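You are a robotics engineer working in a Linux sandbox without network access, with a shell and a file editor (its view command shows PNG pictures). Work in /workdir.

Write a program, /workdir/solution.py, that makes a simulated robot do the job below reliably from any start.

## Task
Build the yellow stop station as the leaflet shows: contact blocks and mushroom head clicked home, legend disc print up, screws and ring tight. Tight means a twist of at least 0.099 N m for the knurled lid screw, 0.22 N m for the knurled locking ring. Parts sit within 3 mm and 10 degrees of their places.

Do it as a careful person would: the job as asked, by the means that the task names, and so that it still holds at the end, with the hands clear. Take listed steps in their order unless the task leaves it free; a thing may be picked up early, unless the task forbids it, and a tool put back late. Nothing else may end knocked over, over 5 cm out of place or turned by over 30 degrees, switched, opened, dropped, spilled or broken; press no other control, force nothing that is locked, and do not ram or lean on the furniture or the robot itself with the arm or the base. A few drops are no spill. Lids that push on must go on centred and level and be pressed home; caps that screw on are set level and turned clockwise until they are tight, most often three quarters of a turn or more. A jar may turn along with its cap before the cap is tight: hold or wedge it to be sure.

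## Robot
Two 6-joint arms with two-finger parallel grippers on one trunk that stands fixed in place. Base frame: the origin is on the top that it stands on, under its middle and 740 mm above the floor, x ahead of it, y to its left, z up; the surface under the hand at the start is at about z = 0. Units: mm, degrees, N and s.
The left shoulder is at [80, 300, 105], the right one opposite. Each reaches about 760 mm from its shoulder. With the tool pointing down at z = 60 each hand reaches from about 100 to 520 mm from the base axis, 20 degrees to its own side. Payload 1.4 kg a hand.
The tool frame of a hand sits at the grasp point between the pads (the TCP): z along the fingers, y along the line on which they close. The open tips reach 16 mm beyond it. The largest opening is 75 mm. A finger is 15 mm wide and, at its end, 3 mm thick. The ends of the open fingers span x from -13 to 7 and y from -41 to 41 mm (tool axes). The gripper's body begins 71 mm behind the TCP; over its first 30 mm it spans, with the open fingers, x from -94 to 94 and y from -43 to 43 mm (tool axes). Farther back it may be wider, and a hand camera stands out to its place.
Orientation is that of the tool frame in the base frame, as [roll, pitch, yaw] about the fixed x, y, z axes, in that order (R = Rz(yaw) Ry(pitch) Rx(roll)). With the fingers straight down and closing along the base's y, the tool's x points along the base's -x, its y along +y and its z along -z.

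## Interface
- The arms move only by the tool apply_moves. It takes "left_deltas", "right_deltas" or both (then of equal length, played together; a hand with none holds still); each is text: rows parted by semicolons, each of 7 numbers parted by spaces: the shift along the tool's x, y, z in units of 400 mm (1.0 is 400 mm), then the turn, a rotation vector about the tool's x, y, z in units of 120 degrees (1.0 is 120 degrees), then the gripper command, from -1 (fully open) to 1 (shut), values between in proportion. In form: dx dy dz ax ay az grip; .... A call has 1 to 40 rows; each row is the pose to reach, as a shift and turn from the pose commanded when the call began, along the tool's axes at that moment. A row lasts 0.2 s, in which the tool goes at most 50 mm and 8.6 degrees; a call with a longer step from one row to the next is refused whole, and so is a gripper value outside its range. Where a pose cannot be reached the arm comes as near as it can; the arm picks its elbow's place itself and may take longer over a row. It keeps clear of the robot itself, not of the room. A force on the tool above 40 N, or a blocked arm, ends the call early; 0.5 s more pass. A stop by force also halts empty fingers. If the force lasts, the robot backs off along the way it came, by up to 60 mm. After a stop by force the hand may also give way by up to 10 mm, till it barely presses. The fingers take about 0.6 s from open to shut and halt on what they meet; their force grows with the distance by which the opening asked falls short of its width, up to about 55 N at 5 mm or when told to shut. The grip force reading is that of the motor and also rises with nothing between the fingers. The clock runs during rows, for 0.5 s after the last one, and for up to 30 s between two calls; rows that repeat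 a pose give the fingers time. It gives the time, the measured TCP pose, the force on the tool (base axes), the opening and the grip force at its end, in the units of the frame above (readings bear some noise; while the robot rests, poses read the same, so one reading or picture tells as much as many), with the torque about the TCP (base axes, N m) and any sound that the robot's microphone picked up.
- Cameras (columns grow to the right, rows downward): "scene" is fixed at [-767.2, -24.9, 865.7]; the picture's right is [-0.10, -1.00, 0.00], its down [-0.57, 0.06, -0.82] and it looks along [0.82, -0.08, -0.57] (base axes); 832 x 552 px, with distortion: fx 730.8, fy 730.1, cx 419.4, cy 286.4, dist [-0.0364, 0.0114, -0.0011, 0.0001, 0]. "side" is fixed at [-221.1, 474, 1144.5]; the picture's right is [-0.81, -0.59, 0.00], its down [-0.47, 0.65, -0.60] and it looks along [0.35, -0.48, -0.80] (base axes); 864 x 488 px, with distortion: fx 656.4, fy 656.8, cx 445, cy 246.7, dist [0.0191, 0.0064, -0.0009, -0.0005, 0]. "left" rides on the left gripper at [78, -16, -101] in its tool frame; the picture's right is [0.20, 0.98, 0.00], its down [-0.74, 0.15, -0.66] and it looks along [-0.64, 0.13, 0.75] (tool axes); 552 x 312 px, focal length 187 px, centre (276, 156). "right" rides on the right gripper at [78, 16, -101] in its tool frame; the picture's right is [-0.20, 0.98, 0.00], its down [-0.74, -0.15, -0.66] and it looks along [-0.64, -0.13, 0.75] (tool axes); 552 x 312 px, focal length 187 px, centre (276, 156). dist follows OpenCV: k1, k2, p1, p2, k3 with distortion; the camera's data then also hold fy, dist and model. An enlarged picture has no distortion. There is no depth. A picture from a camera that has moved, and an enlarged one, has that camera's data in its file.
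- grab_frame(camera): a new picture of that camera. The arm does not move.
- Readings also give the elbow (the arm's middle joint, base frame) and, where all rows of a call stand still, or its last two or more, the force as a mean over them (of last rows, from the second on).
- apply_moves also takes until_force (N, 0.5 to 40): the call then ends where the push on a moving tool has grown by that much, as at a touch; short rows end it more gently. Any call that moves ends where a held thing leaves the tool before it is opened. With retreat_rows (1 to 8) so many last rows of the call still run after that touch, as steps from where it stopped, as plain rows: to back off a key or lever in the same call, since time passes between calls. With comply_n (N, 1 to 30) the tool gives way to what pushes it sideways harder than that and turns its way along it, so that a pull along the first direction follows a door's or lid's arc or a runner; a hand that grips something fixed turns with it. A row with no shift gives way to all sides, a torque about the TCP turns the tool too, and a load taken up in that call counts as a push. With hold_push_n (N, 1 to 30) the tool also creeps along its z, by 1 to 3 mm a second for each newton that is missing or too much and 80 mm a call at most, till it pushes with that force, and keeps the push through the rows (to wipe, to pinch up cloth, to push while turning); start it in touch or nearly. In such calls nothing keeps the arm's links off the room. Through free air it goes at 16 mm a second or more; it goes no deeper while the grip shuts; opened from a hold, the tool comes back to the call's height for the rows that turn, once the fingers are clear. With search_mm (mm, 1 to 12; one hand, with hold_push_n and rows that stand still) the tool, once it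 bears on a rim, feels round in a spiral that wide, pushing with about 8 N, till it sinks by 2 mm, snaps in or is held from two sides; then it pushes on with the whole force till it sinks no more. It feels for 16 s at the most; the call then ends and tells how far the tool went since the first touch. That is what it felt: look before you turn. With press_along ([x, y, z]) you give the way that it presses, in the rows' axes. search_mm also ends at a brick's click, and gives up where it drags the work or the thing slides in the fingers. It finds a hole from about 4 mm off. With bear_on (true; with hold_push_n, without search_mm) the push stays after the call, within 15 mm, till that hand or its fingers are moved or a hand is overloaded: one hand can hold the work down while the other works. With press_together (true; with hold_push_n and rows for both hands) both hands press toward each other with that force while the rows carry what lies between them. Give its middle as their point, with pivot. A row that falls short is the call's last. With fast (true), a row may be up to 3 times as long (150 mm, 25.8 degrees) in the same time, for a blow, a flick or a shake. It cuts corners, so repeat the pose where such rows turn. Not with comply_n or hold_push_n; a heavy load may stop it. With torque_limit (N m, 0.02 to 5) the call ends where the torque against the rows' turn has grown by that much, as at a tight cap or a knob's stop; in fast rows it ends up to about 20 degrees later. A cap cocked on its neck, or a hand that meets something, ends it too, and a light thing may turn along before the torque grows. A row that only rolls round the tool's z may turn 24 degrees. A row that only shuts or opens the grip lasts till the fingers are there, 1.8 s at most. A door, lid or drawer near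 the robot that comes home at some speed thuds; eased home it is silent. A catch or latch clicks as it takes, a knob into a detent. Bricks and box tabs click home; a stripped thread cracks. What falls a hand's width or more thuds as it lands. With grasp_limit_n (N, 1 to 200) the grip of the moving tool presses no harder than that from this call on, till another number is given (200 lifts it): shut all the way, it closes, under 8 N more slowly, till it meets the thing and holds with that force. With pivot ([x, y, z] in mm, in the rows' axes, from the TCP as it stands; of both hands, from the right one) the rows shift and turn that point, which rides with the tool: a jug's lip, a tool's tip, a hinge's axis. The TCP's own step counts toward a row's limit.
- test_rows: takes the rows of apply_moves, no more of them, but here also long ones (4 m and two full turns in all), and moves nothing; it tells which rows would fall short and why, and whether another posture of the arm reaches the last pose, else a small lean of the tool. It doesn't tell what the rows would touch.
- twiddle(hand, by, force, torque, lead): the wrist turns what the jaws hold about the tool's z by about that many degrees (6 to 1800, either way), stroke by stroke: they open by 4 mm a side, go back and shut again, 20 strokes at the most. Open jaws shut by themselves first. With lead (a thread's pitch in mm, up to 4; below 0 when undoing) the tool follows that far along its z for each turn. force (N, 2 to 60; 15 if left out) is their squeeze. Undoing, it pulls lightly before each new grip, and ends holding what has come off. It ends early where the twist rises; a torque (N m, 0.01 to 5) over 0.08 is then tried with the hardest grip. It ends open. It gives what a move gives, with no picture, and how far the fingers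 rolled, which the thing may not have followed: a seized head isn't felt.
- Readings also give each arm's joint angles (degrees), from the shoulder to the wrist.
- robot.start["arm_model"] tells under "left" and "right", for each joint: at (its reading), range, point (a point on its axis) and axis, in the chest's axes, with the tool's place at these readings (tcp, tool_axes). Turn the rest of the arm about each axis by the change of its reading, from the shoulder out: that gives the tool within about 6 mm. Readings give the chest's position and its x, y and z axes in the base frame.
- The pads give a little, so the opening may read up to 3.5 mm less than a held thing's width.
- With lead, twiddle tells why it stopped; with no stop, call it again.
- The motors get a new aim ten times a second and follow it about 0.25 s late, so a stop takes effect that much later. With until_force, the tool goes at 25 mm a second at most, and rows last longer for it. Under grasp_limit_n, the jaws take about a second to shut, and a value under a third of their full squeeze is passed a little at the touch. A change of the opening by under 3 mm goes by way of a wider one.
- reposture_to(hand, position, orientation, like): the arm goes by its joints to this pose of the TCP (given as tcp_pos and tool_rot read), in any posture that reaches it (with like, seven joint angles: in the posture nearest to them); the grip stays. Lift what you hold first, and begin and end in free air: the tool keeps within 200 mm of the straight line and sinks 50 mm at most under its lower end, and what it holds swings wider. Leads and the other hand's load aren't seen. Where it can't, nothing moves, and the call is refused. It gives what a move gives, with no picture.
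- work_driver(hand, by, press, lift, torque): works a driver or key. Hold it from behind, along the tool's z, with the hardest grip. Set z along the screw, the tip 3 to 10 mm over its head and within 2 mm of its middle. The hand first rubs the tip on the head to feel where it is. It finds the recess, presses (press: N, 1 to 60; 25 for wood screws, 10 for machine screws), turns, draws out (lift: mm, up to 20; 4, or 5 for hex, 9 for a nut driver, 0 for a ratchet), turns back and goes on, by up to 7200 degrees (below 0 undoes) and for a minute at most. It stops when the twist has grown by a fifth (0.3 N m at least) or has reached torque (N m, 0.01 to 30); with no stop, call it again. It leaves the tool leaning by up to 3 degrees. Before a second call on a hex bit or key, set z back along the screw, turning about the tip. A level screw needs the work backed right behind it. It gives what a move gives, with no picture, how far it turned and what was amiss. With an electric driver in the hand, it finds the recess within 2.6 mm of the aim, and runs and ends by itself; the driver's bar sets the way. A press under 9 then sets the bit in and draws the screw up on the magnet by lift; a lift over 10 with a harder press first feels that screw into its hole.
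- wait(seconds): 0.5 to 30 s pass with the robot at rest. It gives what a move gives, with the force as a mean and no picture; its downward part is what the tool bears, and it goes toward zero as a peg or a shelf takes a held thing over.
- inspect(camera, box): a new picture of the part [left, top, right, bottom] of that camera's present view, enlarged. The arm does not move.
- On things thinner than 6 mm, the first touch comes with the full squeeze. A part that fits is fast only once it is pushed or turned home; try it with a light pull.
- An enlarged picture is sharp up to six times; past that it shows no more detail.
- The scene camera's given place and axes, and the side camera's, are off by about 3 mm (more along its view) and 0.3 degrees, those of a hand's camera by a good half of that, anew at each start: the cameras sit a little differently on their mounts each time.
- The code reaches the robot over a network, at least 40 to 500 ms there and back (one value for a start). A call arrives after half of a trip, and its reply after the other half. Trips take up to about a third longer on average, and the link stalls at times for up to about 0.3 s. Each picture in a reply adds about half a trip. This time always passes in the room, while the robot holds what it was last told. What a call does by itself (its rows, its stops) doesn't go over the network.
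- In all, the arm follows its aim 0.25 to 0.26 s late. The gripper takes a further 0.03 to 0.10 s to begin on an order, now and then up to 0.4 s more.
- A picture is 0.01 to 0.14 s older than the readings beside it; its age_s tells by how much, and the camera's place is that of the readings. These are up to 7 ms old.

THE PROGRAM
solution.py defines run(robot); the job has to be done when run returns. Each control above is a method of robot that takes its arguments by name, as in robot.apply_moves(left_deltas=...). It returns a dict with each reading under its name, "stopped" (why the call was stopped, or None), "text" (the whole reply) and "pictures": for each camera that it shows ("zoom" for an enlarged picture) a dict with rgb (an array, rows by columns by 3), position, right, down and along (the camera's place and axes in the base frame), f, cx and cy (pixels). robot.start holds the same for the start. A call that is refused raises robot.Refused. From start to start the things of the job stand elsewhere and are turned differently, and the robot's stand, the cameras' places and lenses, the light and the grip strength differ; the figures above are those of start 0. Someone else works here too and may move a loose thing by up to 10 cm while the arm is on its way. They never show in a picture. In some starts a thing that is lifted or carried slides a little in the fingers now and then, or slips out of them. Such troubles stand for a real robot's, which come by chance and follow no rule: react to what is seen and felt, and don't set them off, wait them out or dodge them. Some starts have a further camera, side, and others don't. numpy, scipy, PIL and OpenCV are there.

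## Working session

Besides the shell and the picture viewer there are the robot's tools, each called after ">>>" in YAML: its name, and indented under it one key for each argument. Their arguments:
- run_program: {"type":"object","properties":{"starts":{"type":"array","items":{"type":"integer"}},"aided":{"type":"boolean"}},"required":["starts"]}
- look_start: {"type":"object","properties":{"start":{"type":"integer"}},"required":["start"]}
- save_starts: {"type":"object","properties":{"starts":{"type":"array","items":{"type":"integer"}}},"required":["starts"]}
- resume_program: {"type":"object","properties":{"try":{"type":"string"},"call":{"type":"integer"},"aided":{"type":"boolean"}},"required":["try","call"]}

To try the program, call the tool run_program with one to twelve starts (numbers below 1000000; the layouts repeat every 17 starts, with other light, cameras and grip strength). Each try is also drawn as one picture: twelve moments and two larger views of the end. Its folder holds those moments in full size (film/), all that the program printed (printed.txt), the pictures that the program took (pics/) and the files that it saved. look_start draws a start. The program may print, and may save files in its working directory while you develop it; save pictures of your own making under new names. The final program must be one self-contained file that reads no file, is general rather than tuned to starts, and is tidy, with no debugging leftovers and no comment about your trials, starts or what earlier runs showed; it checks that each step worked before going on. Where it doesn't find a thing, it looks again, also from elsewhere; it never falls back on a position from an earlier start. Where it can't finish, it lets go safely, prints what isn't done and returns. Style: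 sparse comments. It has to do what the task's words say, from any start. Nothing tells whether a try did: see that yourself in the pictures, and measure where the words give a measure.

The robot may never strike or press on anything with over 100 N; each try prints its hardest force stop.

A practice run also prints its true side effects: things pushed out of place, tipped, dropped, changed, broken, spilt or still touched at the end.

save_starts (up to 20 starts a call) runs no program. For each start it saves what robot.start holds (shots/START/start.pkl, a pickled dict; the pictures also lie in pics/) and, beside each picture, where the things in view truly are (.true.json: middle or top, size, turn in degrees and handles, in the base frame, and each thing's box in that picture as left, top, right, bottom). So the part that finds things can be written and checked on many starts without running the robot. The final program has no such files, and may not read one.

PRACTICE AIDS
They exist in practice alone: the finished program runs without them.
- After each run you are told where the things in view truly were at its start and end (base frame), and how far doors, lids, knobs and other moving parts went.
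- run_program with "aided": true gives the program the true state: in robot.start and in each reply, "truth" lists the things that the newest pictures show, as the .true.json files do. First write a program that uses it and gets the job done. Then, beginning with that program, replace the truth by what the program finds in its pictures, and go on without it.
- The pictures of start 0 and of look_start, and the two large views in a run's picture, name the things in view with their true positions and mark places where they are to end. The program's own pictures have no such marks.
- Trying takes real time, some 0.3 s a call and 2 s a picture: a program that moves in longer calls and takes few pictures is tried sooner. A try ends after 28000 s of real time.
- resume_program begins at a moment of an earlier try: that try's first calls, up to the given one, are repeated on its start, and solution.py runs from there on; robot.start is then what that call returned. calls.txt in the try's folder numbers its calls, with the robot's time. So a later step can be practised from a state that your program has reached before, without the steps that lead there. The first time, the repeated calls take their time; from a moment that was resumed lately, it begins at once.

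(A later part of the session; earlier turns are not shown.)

>>> run_program:
  starts: [12]
  aided: true

```text
start 12: the program crashed; ended at 103 s after 62 calls; force stops 0; side effects: sb screw0 is still touched; picture: runs/014_start12/film.png
truly, at the start (base frame, mm): stop station base middle [288.0, -193.0, 24.0], turned -47.0 degrees; cable grommet middle [217.0, -44.0, 10.0], turned -117.0 degrees; cable grommet middle [115.0, 60.0, 10.0], turned -80.0 degrees; stop station lid middle [279.0, -409.0, 30.0], turned 149.0 degrees; legend disc middle [507.0, -387.0, 31.0], turned -70.0 degrees; contact block middle [290.0, -45.0, 22.0], turned 75.0 degrees; contact block middle [303.0, -3.0, 22.0], turned 27.0 degrees; contact block middle [89.0, -73.0, 22.0], turned -69.0 degrees; knurled lid screw middle [204.0, -295.0, 8.0], turned 125.0 degrees; knurled lid screw middle [339.0, -539.0, 8.0], turned 152.0 degrees; knurled locking ring middle [401.0, -126.0, 5.0], turned 128.0 degrees; mushroom head middle [175.0, -73.0, 11.0], turned 60.0 degrees; screw holder middle [492.0, -345.0, 18.0], turned -70.0 degrees; stop station leaflet middle [490.0, 0.0, 133.0], turned -45.0 degrees
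truly, at the end (base frame, mm): stop station base middle [288.0, -193.0, 24.0], turned -47.0 degrees; cable grommet middle [217.0, -44.0, 10.0], turned -117.0 degrees; cable grommet middle [115.0, 60.0, 10.0], turned -80.0 degrees; stop station lid middle [288.0, -193.0, 73.0], turned 133.0 degrees; legend disc middle [507.0, -387.0, 31.0], turned -70.0 degrees; contact block middle [290.0, -45.0, 22.0], turned 75.0 degrees; contact block middle [290.0, -23.0, 22.0], turned 53.0 degrees; contact block middle [89.0, -73.0, 22.0], turned -69.0 degrees; knurled lid screw middle [222.0, -299.0, 44.0], turned 125.0 degrees; knurled lid screw middle [339.0, -539.0, 8.0], turned 152.0 degrees; knurled locking ring middle [401.0, -126.0, 5.0], turned 128.0 degrees; mushroom head middle [175.0, -73.0, 11.0], turned 60.0 degrees; screw holder middle [492.0, -345.0, 18.0], turned -70.0 degrees; stop station leaflet middle [461.0, -20.0, 133.0], turned -36.0 degrees
Traceback (most recent call last):
  File "solution.py", line 1278, in run
    arm,th,pl=x_screw(w)
              ~~~~~~~^^^
  File "solution.py", line 1249, in x_screw
    th=first(w,SCREW);arm,pl=fetch(w,th,HOLES[:1]);checkpoint(w,'holding screw',arm,th,pl);goal=offer(w,arm,th,pl)
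                             ~~~~~^^^^^^^^^^^^^^^^
  File "solution.py", line 1131, in fetch
    pick(world, arm, thing, grasp, makeshift)
    ~~~~^^^^^^^^^^^^^^^^^^^^^^^^^^^^^^^^^^^^^
  File "solution.py", line 1068, in pick
    raise Trouble(f"the {thing.kind.name} is not in the hand")
<run_path>.Trouble: the screw is not in the hand
```

```bash
cd /workdir; grep -v ' ok s=0.[789]' runs/014_start12/log.txt | cut -c1-260
```

```text
  plan lid right total 2.9 direct lean 12 w 20.6 0.0 None tilt 0.00
  at grasp [ 0.69  1.5   0.34 -0.01  0.09 -0.11]
  shut 21.2 20.6 57.3
  miss [ 1.37  0.78  7.79  0.23 -0.36 -0.02]
  miss [ 0.03  0.68  8.45  0.2   0.06 -0.15]
  miss [ 0.79 -0.49  8.56 -0.06 -0.1   0.38]
  miss [ 1.36  1.69  8.2   0.26 -0.2   0.16]
  miss [-0.54 -0.53  8.57 -0.02  0.24 -0.44]
  miss [ 1.23 -1.    9.26 -0.31 -0.28  0.21]
  miss [ 0.03 -0.3   8.99 -0.08 -0.   -0.01]
  >> sunk t=78 F [2.1, 0.1, 4.4] T [0.0, 0.23, 0.0] gap 21.2 []
  seat [-0.27 -0.4   0.92 -0.01  0.05 -0.04]
  press 15 F [0.09, -0.19, 14.12] z 92.5 []
  seat [-0.29 -0.11  0.31  0.07  0.12 -0.01]
  seat [-0.22 -0.39  0.    0.02  0.27 -0.11]
  seat [-0.37 -0.23  0.72 -0.28  0.73 -0.  ]
  >> done t=85 F [-3.2, -0.6, -3.3] T [0.01, -0.08, -0.05] gap 28.7 []
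CHECKPOINT 52 lid 
  plan screw right total 16.5 direct lean -35 w 15.4 0.0 (-50, 0) tilt 0.00
  at grasp [ 1.11 -0.03 -0.05 -0.06  0.2   0.16]
  shut 19.1 15.4 56.7
  fit034 right screw(held) BAD s=0.11 z=0.9 len=126 [ 0.25  0.   -0.58 -0.07 -0.81  0.03]
```

```bash
cd /workdir && ls -la . src dev && wc -l src/*.py
```

```text
.:
total 116
drwxr-xr-x  8 agent agent  4096 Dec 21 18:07 .
drwxr-xr-x 22 root  root   4096 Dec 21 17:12 ..
-rw-r--r--  1 agent agent   621 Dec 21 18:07 build.py
drwxr-xr-x  3 agent agent  4096 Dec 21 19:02 dev
-rw-r--r--  1 agent agent   515 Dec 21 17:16 mont.py
drwxr-xr-x  2 agent agent  4096 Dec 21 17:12 pics
drwxr-xr-x 21 agent agent  4096 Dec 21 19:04 runs
drwxr-xr-x 36 agent agent  4096 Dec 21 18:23 shots
-rw-r--r--  1 agent agent   333 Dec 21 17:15 show.py
-rw-r--r--  1 agent agent 65029 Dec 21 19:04 solution.py
drwxr-xr-x  2 agent agent  4096 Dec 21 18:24 src
drwxr-xr-x  3 agent agent  4096 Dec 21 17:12 start0

dev:
total 224
drwxr-xr-x 3 agent agent  4096 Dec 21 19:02 .
drwxr-xr-x 8 agent agent  4096 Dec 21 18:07 ..
drwxr-xr-x 2 agent agent  4096 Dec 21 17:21 __pycache__
-rw-r--r-- 1 agent agent   862 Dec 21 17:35 an1.py
-rw-r--r-- 1 agent agent   630 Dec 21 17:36 an2.py
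-rw-r--r-- 1 agent agent  2008 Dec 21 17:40 an3.py
-rw-r--r-- 1 agent agent  1056 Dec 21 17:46 an4.py
-rw-r--r-- 1 agent agent  2028 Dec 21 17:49 an5.py
-rw-r--r-- 1 agent agent  1958 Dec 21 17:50 an6.py
-rw-r--r-- 1 agent agent   836 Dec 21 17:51 an7.py
-rw-r--r-- 1 agent agent  4294 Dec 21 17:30 cal.py
-rw-r--r-- 1 agent agent  4056 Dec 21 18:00 cal2.py
-rw-r--r-- 1 agent agent  2156 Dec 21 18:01 cal3.py
-rw-r--r-- 1 agent agent  2408 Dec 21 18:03 cal4.py
-rw-r--r-- 1 agent agent  9088 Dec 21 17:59 eng.py
-rw-r--r-- 1 agent agent   159 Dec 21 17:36 env.sh
-rw-r--r-- 1 agent agent  1947 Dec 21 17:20 kin.py
-rw-r--r-- 1 agent agent   538 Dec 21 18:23 lay.py
-rw-r--r-- 1 agent agent 35636 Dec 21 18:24 layouts.pkl
-rw-r--r-- 1 agent agent  1219 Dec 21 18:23 mklay.py
-rw-r--r-- 1 agent agent  1635 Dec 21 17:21 mv.py
-rw-r--r-- 1 agent agent  3783 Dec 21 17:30 shapes.py
-rw-r--r-- 1 agent agent 60571 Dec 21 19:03 sol.py
-rw-r--r-- 1 agent agent   826 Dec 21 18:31 stub.py
-rw-r--r-- 1 agent agent   961 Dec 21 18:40 t1.py
-rw-r--r-- 1 agent agent   925 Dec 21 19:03 t2.py
-rw-r--r-- 1 agent agent   728 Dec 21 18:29 tmap.py
-rw-r--r-- 1 agent agent  1532 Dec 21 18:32 tplan.py
-rw-r--r-- 1 agent agent   505 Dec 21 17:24 vlog.py
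-rw-r--r-- 1 agent agent  2225 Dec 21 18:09 x1.py
-rw-r--r-- 1 agent agent  3694 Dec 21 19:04 x2.py

src:
total 84
drwxr-xr-x 2 agent agent  4096 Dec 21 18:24 .
drwxr-xr-x 8 agent agent  4096 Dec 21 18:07 ..
-rw-r--r-- 1 agent agent  4005 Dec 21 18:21 a_geometry.py
-rw-r--r-- 1 agent agent  7500 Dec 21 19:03 b_shapes.py
-rw-r--r-- 1 agent agent  9204 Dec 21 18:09 c_vision.py
-rw-r--r-- 1 agent agent  5454 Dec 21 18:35 d_world.py
-rw-r--r-- 1 agent agent  8932 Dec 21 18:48 e_arm.py
-rw-r--r-- 1 agent agent  4429 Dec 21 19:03 f_kinds.py
-rw-r--r-- 1 agent agent 11374 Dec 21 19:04 g_planning.py
-rw-r--r-- 1 agent agent  7463 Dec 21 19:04 h_job.py
-rw-r--r-- 1 agent agent  2956 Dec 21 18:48 z_debug.py
  106 src/a_geometry.py
  143 src/b_shapes.py
  162 src/c_vision.py
  126 src/d_world.py
  174 src/e_arm.py
   88 src/f_kinds.py
  187 src/g_planning.py
  171 src/h_job.py
   51 src/z_debug.py
 1208 total
```

```bash
cd /workdir && cat src/a_geometry.py src/b_shapes.py
```

```text
"""Assembles the stop station: contact blocks, grommets, lid, screws, legend disc, ring and mushroom head.

Parts are located by fitting their outlines to pictures. Every fit also refines one Kalman filter that holds the
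parts' poses together with the errors of the arms and cameras. Units are mm, degrees and N.
"""
import collections
import functools
import itertools

import cv2
import numpy as np
from scipy.spatial import ConvexHull
from scipy.spatial.transform import Rotation

# ---------------------------------------------------------------------------------------------- geometry

inv, norm = np.linalg.inv, np.linalg.norm


def turn(axis, degrees):
    a, i = np.radians(degrees), "xyz".index(axis)
    j, k = (i + 1) % 3, (i + 2) % 3
    M = np.zeros(np.shape(a) + (4, 4))
    M[..., i, i] = M[..., 3, 3] = 1
    M[..., j, j] = M[..., k, k] = np.cos(a)
    M[..., k, j], M[..., j, k] = np.sin(a), -np.sin(a)
    return M


def shift(x=0.0, y=0.0, z=0.0):
    M = np.tile(np.eye(4), np.broadcast(x, y, z).shape + (1, 1))
    M[..., 0, 3], M[..., 1, 3], M[..., 2, 3] = x, y, z
    return M


def frame(axes, origin):
    return np.r_[np.c_[axes, origin], [[0, 0, 0, 1]]]


def twist(x):
    return frame(Rotation.from_rotvec(x[3:], degrees=True).as_matrix(), x[:3])


def untwist(M):
    return np.r_[M[:3, 3], Rotation.from_matrix(M[:3, :3]).as_rotvec(degrees=True)]


def adjoint(M):
    A = np.kron(np.eye(2), M[:3, :3])
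    A[:3, 3:] = np.radians(np.cross(M[:3, 3], M[:3, :3].T).T)
    return A


def move(M, points):
    return np.asarray(points) @ np.swapaxes(M[..., :3, :3], -1, -2) + M[..., None, :3, 3]


def blend(a, b, share):
    return a @ twist(share * untwist(inv(a) @ b))


def spread(pose, across, up, tilt, yaw):
    """Covariance, in a pose's own axes, of errors that are given about the vertical."""
    R = np.kron(np.eye(2), pose[:3, :3])
    return R.T @ np.diag(np.square([across, across, up, tilt, tilt, yaw])) @ R


SHOULDER = {"left": np.array([60.0, 300, 105]), "right": np.array([60.0, -300, 105])}
LOWEST, HIGHEST = np.array([-148.0, -88, 2, -88, 2, -118]), np.array([148.0, 118, 175, 88, 178, 118])
JOINT_AXES = np.array([[0, 0, 1], [0, 1, 0], [0, 1, 0], [0, 1, 0], [0, 0, -1], [1, 0, 0]])
FLANGE = turn("y", 90) @ shift(44, 0, 166.2)


def links(side, q):
    """The frames of the six joints and of the tool."""
    q = np.moveaxis(q, -1, 0)
    steps = [shift(*SHOULDER[side]) @ turn("z", q[0]), shift(20) @ turn("y", q[1]),
             shift(z=264) @ turn("y", q[2] - 90), shift(245, 0, 60) @ turn("y", q[3]),
             shift(74) @ turn("z", 90 - q[4]), turn("x", q[5]), FLANGE]
    return np.stack(list(itertools.accumulate(steps, np.matmul)), -3)


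def forward(side, q):
    return links(side, q)[..., 6, :, :]


def inverse(side, pose):
    """Joint angles for tool poses; nan where they are out of reach."""
    wrist = pose @ inv(FLANGE)
    x, y, z = np.moveaxis(wrist[..., :3, 3] - SHOULDER[side], -1, 0)
    swing = np.degrees(np.arctan2(y, x))
    L = turn("z", -swing) @ wrist
    aside = np.degrees(np.arcsin(np.clip(L[..., 1, 0], -1, 1)))
    pitch = (np.degrees(np.arctan2(-L[..., 2, 0], L[..., 0, 0])) + 90) % 360 - 90
    roll = np.degrees(np.arctan2(-L[..., 1, 2], L[..., 1, 1]))
    out, up = np.hypot(x, y) - 20 - 74 * np.cos(np.radians(pitch)), z + 74 * np.sin(np.radians(pitch))
    span, fore = np.hypot(out, up), np.hypot(245, 60)
    with np.errstate(invalid="ignore"):
        shoulder = np.degrees(np.arctan2(out, up) - np.arccos((span**2 + 264**2 - fore**2) / (2 * span * 264)))
        elbow = 180 - np.degrees(np.arccos((264**2 + fore**2 - span**2) / (2 * 264 * fore)) - np.arctan2(60, 245))
    return np.stack([swing, shoulder, elbow, pitch + 90 - shoulder - elbow, 90 - aside, roll], -1)


def jacobian(side, q, pose):
    """How a frame carried by the tool shifts and turns, in its own axes, per degree of each joint."""
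    return np.stack([adjoint(inv(pose) @ F)[:, 3:] @ a for F, a in zip(links(side, q), JOINT_AXES)], 1)
# ---------------------------------------------------------------------------------------------- shapes

COLOURS = dict(table=(120, 138, 155), black=(20, 20, 20), white=(165, 160, 150), steel=(125, 121, 118),
               red=(160, 28, 28), green=(20, 95, 50), yellow=(200, 135, 2), brass=(130, 90, 15), rubber=(66, 66, 67),
               finger=(45, 45, 45), grey=(95, 95, 98), hole=(25, 18, 8), shade=(70, 68, 64), unknown=(0, 0, 0))
MATERIAL = {name: i for i, name in enumerate(COLOURS)}


class Solid:
    """The convex hull of some points. weight and crease tell how far its outline and its folds can be trusted."""

    def __init__(self, points, material, weight=1.0, crease=0.0):
        self.points = np.array(points, float).reshape(-1, 3)
        self.material, self.weight, self.crease = material, weight, crease
        hull = ConvexHull(self.points)
        planes, face = np.unique(hull.equations.round(5) + 0.0, axis=0, return_inverse=True)
        self.normals, self.offsets, face = planes[:, :3], -planes[:, 3], face.ravel()
        edges = np.concatenate([np.c_[hull.simplices[:, k - 1], hull.simplices[:, k - 2], face,
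                                      face[hull.neighbors[:, k]]] for k in range(3)])
        self.edges = edges[edges[:, 2] < edges[:, 3]]

    def moved(self, pose, weight=1.0):
        return Solid(move(pose, self.points), self.material, self.weight * weight, self.crease)


def outline_at(z, x0, x1, y0, y1, cut=0.0):
    corners = itertools.product(((x0, 1), (x1, -1)), ((y0, 1), (y1, -1)))
    return [p for (x, i), (y, j) in corners for p in ((x + i * cut, y, z), (x, y + j * cut, z))]


def box(x0, x1, y0, y1, z0, z1, material, cut=0.0, **trust):
    return Solid([outline_at(z, x0, x1, y0, y1, cut) for z in (z0, z1)], material, **trust)


def lathe(profile, material, at=np.eye(4), sides=24, **trust):
    a, grow = np.arange(sides) * 2 * np.pi / sides, 1 + (np.pi / sides)**2 / 3
    rings = [np.c_[grow * r * np.cos(a), grow * r * np.sin(a), np.full(sides, z)] for r, z in profile]
    return Solid(move(at, rings), material, **trust)


def cylinder(radius, z0, z1, material, at=np.eye(4), sides=24, **trust):
    return lathe([(radius, z0), (radius, z1)], material, at, sides, **trust)


class Model:
    def __init__(self, solids):
        self.solids = solids
        first = np.cumsum([(0, 0)] + [(len(s.points), len(s.normals)) for s in solids], 0)
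        self.points = np.concatenate([s.points for s in solids])
        self.normals = np.concatenate([s.normals for s in solids])
        self.offsets = np.concatenate([s.offsets for s in solids])
        self.edges = np.concatenate([s.edges + k.repeat(2) for s, k in zip(solids, first)])
        self.owner = np.repeat(np.arange(len(solids)), [len(s.edges) for s in solids])
        self.centres = np.array([s.points.mean(0) for s in solids])
        self.radii = np.array([norm(s.points - c, axis=1).max() for s, c in zip(solids, self.centres)])
        self.material = np.array([MATERIAL[s.material] for s in solids])
        self.weight, self.crease = np.array([(s.weight, s.crease) for s in solids]).T
        self.sharp = np.repeat(self.weight > 0, [len(s.points) for s in solids])
        self.middle = (self.points[self.sharp].min(0) + self.points[self.sharp].max(0)) / 2

    def cast(self, pose, rays):
        """Depth, solid and face normal that each camera ray meets first."""
        eye, ways = inv(pose)[:3, 3], rays @ pose[:3, :3]
        depth, solid, normal = np.full(len(rays), np.inf), np.full(len(rays), -1), np.zeros((len(rays), 3))
        centres = self.centres - eye
        near = (centres**2).sum(1) - (ways @ centres.T)**2 / (ways**2).sum(1)[:, None] < self.radii**2
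        for i in np.flatnonzero(near.any(0)):
            s, k = self.solids[i], np.flatnonzero(near[:, i])
            slope = ways[k] @ s.normals.T
            t = (s.offsets - s.normals @ eye) / np.where(slope == 0, 1e-12, slope)
            entries = np.where(slope < 0, t, -np.inf)
            entry = entries.max(1)
            hit = (entry > 0) & (entry < np.where(slope >= 0, t, np.inf).min(1)) & (entry < depth[k] - 1e-4)
            depth[k[hit]], solid[k[hit]], normal[k[hit]] = entry[hit], i, s.normals[entries.argmax(1)[hit]]
        return depth, solid, normal


def base_solids():
    solids = [box(-70, 70, -60, 60, 0, 10, "steel", 6, weight=0), box(-36, 36, -35, 35, 10, 13.2, "black", weight=0)]
    ribs = [((-26.3, 26.3, 17.2, 20.25), (-27.2, 27.2, 18.5, 21.15)),
            ((23.15, 26.3, -20.25, 20.25), (24.45, 27.2, -21.15, 21.15)),
            ((6.15, 10.85, -19.2, 19.2), (7.45, 9.55, -18.2, 18.2))]
    for foot, top in ribs:
        solids += [box(*foot, 13.2, 18.8, "shade", weight=0.3),
                   Solid([outline_at(18.8, *foot), outline_at(20, *top)], "white")]
    solids += [box(-37, 37, 33.2, 36, 10, 42, "black"), box(34.2, 37, -8.3, 8.3, 10, 24, "black")]
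    for s in (1, -1):
        solids += [box(34.2, 37, s * 8.3, s * 33.2, 10, 42, "black"),
                   lathe([(5.25, 13), (5.25, 46.3), (4.2, 47.3)], "black", shift(28, s * 27), 12)]
    return solids + [s.moved(turn("z", 180)) for s in solids[2:]]


def block_solids(colour):
    body = [outline_at(z, -5.82 + b, 5.82 - b, -16.82 + b, 16.82 - b) for z, b in ((0, 0), (38.7, 0), (39.8, 1.1))]
    return [Solid(body, colour), box(-2.6, 2.6, -4, 4, 39.8, 43.2, "white")] + [
        cylinder(2.9, 39.8, 40.2, "steel", shift(y=y), 12) for y in (11.5, -11.5)]


def grommet_solids():
    boss = shift(z=9.6) @ turn("y", 90)
    half = [box(1.9, 4.9, -10.5, 10.5, 0, 18.8, "rubber", crease=0.4),
            lathe([(6, 4.9), (6, 6.75), (5.2, 7.55)], "rubber", boss, 16), cylinder(2.8, 6.5, 7.56, "black", boss, 12)]
    return [box(-1.9, 1.9, -7.7, 7.7, 1.9, 18.8, "rubber", crease=0.4)] + half + [s.moved(turn("z", 180)) for s in half]


def lid_solids():
    return [box(-37, 37, -35.95, 35.95, 0, 33.95, "yellow", 1.85),
            lathe([(10.3, 33.95), (10.3, 47.3), (9.3, 48.3)], "black"),
            lathe([(5, 48.3), (5, 58.5), (4, 59.5)], "white", sides=16)] + [
        cylinder(2.1, 33, 33.96, "hole", shift(s * 28, s * 27), 12, weight=0.5) for s in (1, -1)]


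def screw_solids():
    return [cylinder(7.7, 0, 13.65, "brass"), cylinder(1.7, -33.55, 0, "brass", sides=12)]


def disc_solids():
    return [cylinder(28.3, 0, 2, "yellow", sides=40), cylinder(11.1, 1, 2.01, "unknown", sides=32, weight=0.5)]


def ring_solids():
    return [cylinder(15.65, 0, 9.9, "table", sides=32, crease=0.3), cylinder(15.65, 9.9, 9.95, "steel", sides=32),
            cylinder(10.9, 9, 9.96, "table", sides=32, weight=0.6)]


def head_solids():
    return [lathe([(18.7, 10.2), (19.1, 11.2), (19.1, 17.7), (15, 21.5)], "red", sides=32),
            cylinder(11.2, 0, 10.2, "red")]


def holder_solids():
    return [box(-80, 80, -20, 20, 0, 18, "grey", 4, crease=0.5)] + [
        cylinder(2.6, 17, 18.01, "black", shift(x), 12) for x in (-65, -25)]


@functools.lru_cache(8)
def finger_model(gap):
    sections = [[(6, 0, 12.3), (6.1, 2.75, 12.3), (-6.1, 1.5, 12.3), (-6.1, 0, 12.3)],
                [(6, 0.65, -13.6), (5.95, 7.4, -13.6), (-28, 3.6, -13.6), (-28, 0.6, -13.6)],
                [(6, 3.7, -55), (6.5, 24.2, -55), (-73, 11, -55), (-73, 5, -55)]]
    sections = np.array(sections) + [0, gap / 2, 0]
    fingers = [Solid(sections[k:k + 2] * [1, s, 1], "finger") for k in (0, 1) for s in (1, -1)]
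    return Model(fingers + [box(-94, 10, -62, 62, -95, -55, "finger", weight=0)])
```

```bash
cd /workdir && cat src/c_vision.py src/d_world.py
```

```text
# ---------------------------------------------------------------------------------------------- outline fitting


def features(rgb):
    """Log brightness and two colour opponents, which shadows leave nearly unchanged."""
    r, g, b = np.moveaxis(np.asarray(rgb, np.float32), -1, 0)
    total = r + g + b + 60
    return np.stack([np.log(0.3 * r + 0.59 * g + 0.11 * b + 15), 4 * (r - g) / total, 2 * (r + g - 2 * b) / total], -1)


def expected_contrasts():
    f = features(list(COLOURS.values()))
    steps = f[:, None] - f[None]
    steps[..., 0] = np.sign(steps[..., 0]) * np.maximum(abs(steps[..., 0]) - 0.3, 0)
    return steps


CONTRAST = expected_contrasts()


def picture_pose(picture):
    axes = Rotation.from_matrix(np.c_[picture["right"], picture["down"], picture["along"]]).as_matrix()
    return frame(axes, picture["position"])


class View:
    def __init__(self, picture):
        self.rgb, self.focal = picture["rgb"], picture["f"]
        self.centre, self.size = np.array([picture["cx"], picture["cy"]]) - 0.5, np.array(self.rgb.shape[1::-1])
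        self.features = cv2.GaussianBlur(features(self.rgb), (0, 0), 0.7)

    def project(self, points):
        return points[..., :2] / np.maximum(points[..., 2:], 1) * self.focal + self.centre

    def rays(self, pixels):
        return np.c_[(pixels - self.centre) / self.focal, np.ones(len(pixels))]

    def sample(self, pixels):
        u, v = np.moveaxis(pixels.astype(np.float32), -1, 0)
        return cv2.remap(self.features, u, v, cv2.INTER_LINEAR, borderMode=cv2.BORDER_REPLICATE)


class Outline:
    """Points on the edges of a model that a view should show, each with the contrast to expect there."""

    def __init__(self, view, model, pose, others, behind, spacing=4.0):
        self.view, edges, owner = view, model.edges, model.owner
        facing = model.normals @ inv(pose)[:3, 3] > model.offsets
        a, b = facing[edges[:, 2]], facing[edges[:, 3]]
        sharp = (model.normals[edges[:, 2]] * model.normals[edges[:, 3]]).sum(1) < 0.6
        corners = move(pose, model.points)
        e = np.flatnonzero(((a != b) | (a & b & sharp & (model.crease[owner] > 0))) & (model.weight[owner] > 0)
                           & (corners[edges[:, :2], 2].min(1) > 20))
        along = view.project(corners[edges[e, 1]]) - view.project(corners[edges[e, 0]])
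        length = np.minimum(norm(along, axis=1), 2000) + 1e-9
        marks = np.arange(spacing / 2, length.sum(), spacing)
        k = np.searchsorted(np.cumsum(length), marks)
        rest, e = ((np.cumsum(length)[k] - marks) / length[k])[:, None], e[k]
        points, solid = model.points[edges[e, 0]] * rest + model.points[edges[e, 1]] * (1 - rest), owner[e]
        pixels, normals = view.project(move(pose, points)), along[k, ::-1] * [1, -1] / norm(along[k], axis=1)[:, None]
        normals *= np.sign(((pixels - view.project(move(pose, model.centres))[solid]) * normals).sum(1))[:, None]

        rays = view.rays(np.r_[pixels - 1.2 * normals, pixels + 1.2 * normals])
        depth, hit, face = model.cast(pose, rays)
        material = np.where(hit < 0, MATERIAL[behind], model.material[hit])
        for other, other_pose in others:
            other_depth, other_hit, _ = other.cast(other_pose, rays)
            nearer = other_depth < depth
            depth[nearer], hit[nearer], material[nearer] = other_depth[nearer], -1, other.material[other_hit[nearer]]
        material[material == MATERIAL["table"]] = MATERIAL[behind]
        (inner, outer), depth, face = material.reshape(2, -1), np.minimum(depth, 1e6).reshape(2, -1), np.split(face, 2)
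        shown = (hit[:len(e)] == solid) & (depth[1] > move(pose, points)[:, 2] - 2.5)
        shown &= ((pixels > 3) & (pixels < view.size - 4)).all(1)
        folded = ((face[0] * face[1]).sum(1) < 0.6) | (abs(depth[0] - depth[1]) > 2.5)
        free = (inner == outer) | (inner == MATERIAL["unknown"]) | (outer == MATERIAL["unknown"])
        contrast = CONTRAST[outer, inner]
        size = norm(contrast, axis=1)
        weight = model.weight[solid] * np.where(inner == outer, model.crease[solid] * folded,
                                                np.where(free, 0.6, np.minimum(size / 0.4, 1)))
        k = shown & (weight > 0.05)
        self.points, self.normals, self.weight, self.free = points[k], normals[k], weight[k], free[k]
        self.contrast = contrast[k] / (size[k, None] + 1e-9)
        self.level = np.where(self.free, 0.03, np.clip(0.05 * size[k], 0.022, 0.07))

    def pixels(self, pose):
        return self.view.project(move(pose, self.points))

    def response(self, gradient):
        signed = np.maximum((gradient * self.contrast[:, None]).sum(2), 0)
        return np.where(self.free[:, None], norm(gradient, axis=2), signed) / self.level[:, None]

    def best_slide(self, pose, reach):
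        """The pose slid across the picture, by up to reach pixels, to where the edges match best."""
        step = max(2.0, reach / 18)
        grid = np.arange(-np.ceil(reach / step), np.ceil(reach / step) + 1) * step
        slides = np.stack(np.meshgrid(grid, grid), -1).reshape(-1, 2)
        at, out = self.pixels(pose)[:, None] + slides, 0.75 * step * self.normals[:, None]
        r = self.response((self.view.sample(at + out) - self.view.sample(at - out)) / 3)
        score = self.weight @ (r * r / (1 + r * r)) * (1 - 0.15 * (slides**2).sum(1) / reach**2)
        return shift(*slides[score.argmax()] * move(pose, self.points)[:, 2].mean() / self.view.focal) @ pose

    def find_edges(self, pose, reach):
        pixels, steps = self.pixels(pose), np.arange(-reach - 1.0, reach + 2)
        profile = self.view.sample(pixels[:, None] + steps[:, None] * self.normals[:, None])
        r = self.response((profile[:, 2:] - profile[:, :-2]) / 2)
        a, b, c = r[:, :-2], r[:, 1:-1], r[:, 2:]
        peaks = np.where((b > a) & (b >= c) & (b > 0.4), b, 0)
        k = np.argsort(-peaks, 1)[:, :4]
        a, b, c, height = (np.take_along_axis(x, k, 1) for x in (a, b, c, peaks))
        fine = np.clip((a - c) / (2 * np.minimum(a - 2 * b + c, -1e-6)), -0.5, 0.5)
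        self.found = (pixels * self.normals).sum(1)[:, None] + steps[2:-2][k] + fine
        self.strength = height**2 / (1 + height**2) * np.sqrt(height / (height[:, :1] + 1e-9))

    def misses(self, pose):
        return self.found - (self.pixels(pose) * self.normals).sum(1)[:, None]

    def pull(self, pose, sigma):
        """Information matrix and vector of the found edges, for a twist of the model in its own axes."""
        miss, X = self.misses(pose), move(pose, self.points)
        share = self.strength * np.exp(-0.5 * (miss / sigma)**2)
        total = share.sum(1)
        weight = self.weight * total / (total + 0.15) / (4 * sigma**2)
        slide = np.c_[self.normals, -(self.normals * X[:, :2]).sum(1) / X[:, 2]] * (self.view.focal / X[:, 2:])
        J = np.c_[slide @ pose[:3, :3], np.radians(np.cross(self.points, slide @ pose[:3, :3]))]
        return J.T @ (J * weight[:, None]), J.T @ (weight * (share * miss).sum(1) / (total + 1e-12))

    def support(self, pose):
        matched = (self.strength * np.exp(-0.5 * (self.misses(pose) / 1.5)**4)).max(1)
        return float(matched @ self.weight / self.weight.sum())


class Fit:
    """A model's pose in a view, from a guess and its covariance. support is the share of its outline found."""

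    def __init__(self, view, model, guess, covariance, others=(), behind="table", start=None):
        self.guess, self.pose = guess, guess if start is None else start
        self.support = self.length = self.surprise = 0.0
        self.covariance, precision = covariance, inv(covariance)
        middle = guess @ shift(*model.middle)
        ray, scale = middle[:3, 3] @ guess[:3, :3], view.focal / max(middle[2, 3], 20)
        bias = np.diag(np.square([0.1, 0.1, 0.1, 0.3, 0.3, 0.3]))
        bias[:3, :3] += np.outer(ray, ray) * 0.004**2
        across = np.eye(2, 3) @ (np.eye(3) - np.outer(middle[:3, 3], [0, 0, 1]) / middle[2, 3]) @ guess[:3, :3]
        across = across @ adjoint(shift(*-model.middle))[:3]
        reach = 3 * scale * np.sqrt(np.linalg.eigvalsh(across @ covariance @ across.T)[-1])
        for sigma in ([None] if reach > 5 and start is None else []) + [4, 2.5, 1.5, 0.8]:
            self.outline = Outline(view, model, self.pose, others, behind, 4.0 if sigma else 6.0)
            if len(self.outline.points) < 8:
                return
            if sigma is None:
                self.pose = self.outline.best_slide(self.pose, reach)
                continue
            self.outline.find_edges(self.pose, int(2.5 * sigma + 2))
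            for _ in range(4):
                H, g = self.outline.pull(self.pose, sigma)
                temper = inv(np.eye(6) + H @ bias)
                self.covariance = inv(temper @ H + precision)
                back = untwist(inv(self.pose) @ guess)
                self.pose = self.pose @ twist(self.covariance @ (temper @ g + precision @ back))
        self.support, self.length = self.outline.support(self.pose), 4 * self.outline.weight.sum() / scale
        error = untwist(inv(guess) @ self.pose)
        self.surprise = np.sqrt(error @ precision @ error)
# ---------------------------------------------------------------------------------------------- the estimate


class Trouble(Exception):
    """A step did not go as planned and may be tried again."""


class Belief:
    """One Gaussian over all unknown offsets and twists."""

    def __init__(self):
        self.mean, self.covariance = np.zeros(0), np.zeros((0, 0))

    def add(self, sigmas):
        index = len(self.mean) + np.arange(len(sigmas))
        self.mean, self.covariance = np.pad(self.mean, (0, len(sigmas))), np.pad(self.covariance, (0, len(sigmas)))
        self.covariance[index, index] = np.square(sigmas)
        return index

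    def fade(self, index, keep, covariance):
        self.mean[index] *= keep
        self.covariance[index] *= keep
        self.covariance[:, index] *= keep
        self.covariance[np.ix_(index, index)] += (1 - keep**2) * covariance

    def matrix(self, terms):
        J = np.zeros((6, len(self.mean)))
        for index, block in terms:
            J[:, index] += block
        return J

    def predict(self, terms):
        J = self.matrix(terms)
        return J @ self.covariance @ J.T + 1e-4 * np.eye(6)

    def update(self, terms, fit):
        before = self.predict(terms)
        gain = self.covariance @ self.matrix(terms).T @ inv(before)
        self.mean += gain @ untwist(inv(fit.guess) @ fit.pose)
        self.covariance -= gain @ (before - fit.covariance) @ gain.T
        self.covariance = (self.covariance + self.covariance.T) / 2


class Thing:
    def __init__(self, belief, kind):
        self.belief, self.kind, self.model, self.bodies = belief, kind, kind.model, kind.bodies
        self.index, self.anchor, self.hand = belief.add(np.zeros(6)), None, None

    def put(self, pose, covariance, hand=None):
        self.anchor, self.hand = pose, hand
        self.belief.fade(self.index, 0, covariance)

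    def loosen(self, covariance):
        self.belief.covariance[np.ix_(self.index, self.index)] += covariance

    @property
    def leeway(self):
        """How it may have shifted unseen."""
        return np.diag(np.square([3, 3, 3, 8, 8, 8])) if self.hand else spread(self.pose, 4, 0.1, 0.1, 6)

    @property
    def local(self):
        """The pose in the hand that holds it, else in the base frame."""
        self.anchor = self.anchor @ twist(self.belief.mean[self.index])
        self.belief.mean[self.index] = 0
        return self.anchor

    @property
    def pose(self):
        return self.hand.pose @ self.local if self.hand else self.local


class Camera:
    """A fixed camera. Its true pose is the given one times a small unknown twist."""

    def __init__(self, world, name, sigmas=(3, 3, 8, 0.3, 0.3, 0.3)):
        self.world, self.belief, self.name = world, world.belief, name
        picture = world.robot.start["pictures"][name]
        self.given, self.whole, self.mount = picture_pose(picture), View(picture), self.belief.add(sigmas)

    @property
    def eye(self):
        return self.given @ twist(self.belief.mean[self.mount])

    def terms(self, pose, hand=None):
        """How the unknowns act on where a thing at this pose appears."""
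        return [(self.mount, -adjoint(inv(pose) @ self.eye))]

    def shoot(self, low, high, most=6.0):
        """A picture enlarged on a box of pixels."""
        size = self.whole.size
        span = size * np.clip(((high - low) / size).max(), 1 / most, 1)
        corner = np.clip((low + high - span) / 2, 0, size - span)
        reply = self.world.robot.inspect(camera=self.name, box=[int(round(v)) for v in (*corner, *(corner + span))])
        self.given = picture_pose(reply["pictures"]["zoom"])
        return View(reply["pictures"]["zoom"])

    def shoot_at(self, points, border):
        X = move(inv(self.eye), points)
        pixels, border = self.whole.project(X), border * self.whole.focal / max(X[:, 2].mean(), 50) + 4
        return self.shoot(np.maximum(pixels.min(0) - border, 0), np.minimum(pixels.max(0) + border, self.whole.size))

    def around(self, thing):
        others = [(t.model, t.pose) for t in self.world.known() if t is not thing]
        others += [(finger_model(arm.gap), arm.pose) for arm in self.world.arms]
        return [(model, inv(self.eye) @ pose) for model, pose in others]

    def measure(self, view, thing, least=0.55):
        """Fits the thing in the view, allowing that it has shifted, and updates the belief if it is there."""
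        terms = self.terms(thing.pose, thing.hand) + [(thing.index, np.eye(6))]
        guess, doubt, others = inv(self.eye) @ thing.pose, self.belief.predict(terms), self.around(thing)
        fit, shifted = Fit(view, thing.model, guess, doubt, others), np.zeros((6, 6))
        if fit.support < 0.8 or fit.surprise > 4:
            loose = Fit(view, thing.model, guess, doubt + thing.leeway, others)
            if loose.support > fit.support + (0.1 if fit.surprise < 4 else -0.02):
                fit, shifted = loose, thing.leeway
        good = fit.support > least and fit.surprise < 6
        debug_fit(self, view, thing, fit, good, shifted.any())  #dbg
        if good:
            thing.loosen(shifted)
            self.belief.update(terms, fit)
        return good

    def look(self, *things, border=8.0, least=0.55):
        view = self.shoot_at(np.concatenate([move(t.pose, t.model.points[t.model.sharp]) for t in things]), border)
        return all([self.measure(view, thing, least) for thing in things])
```

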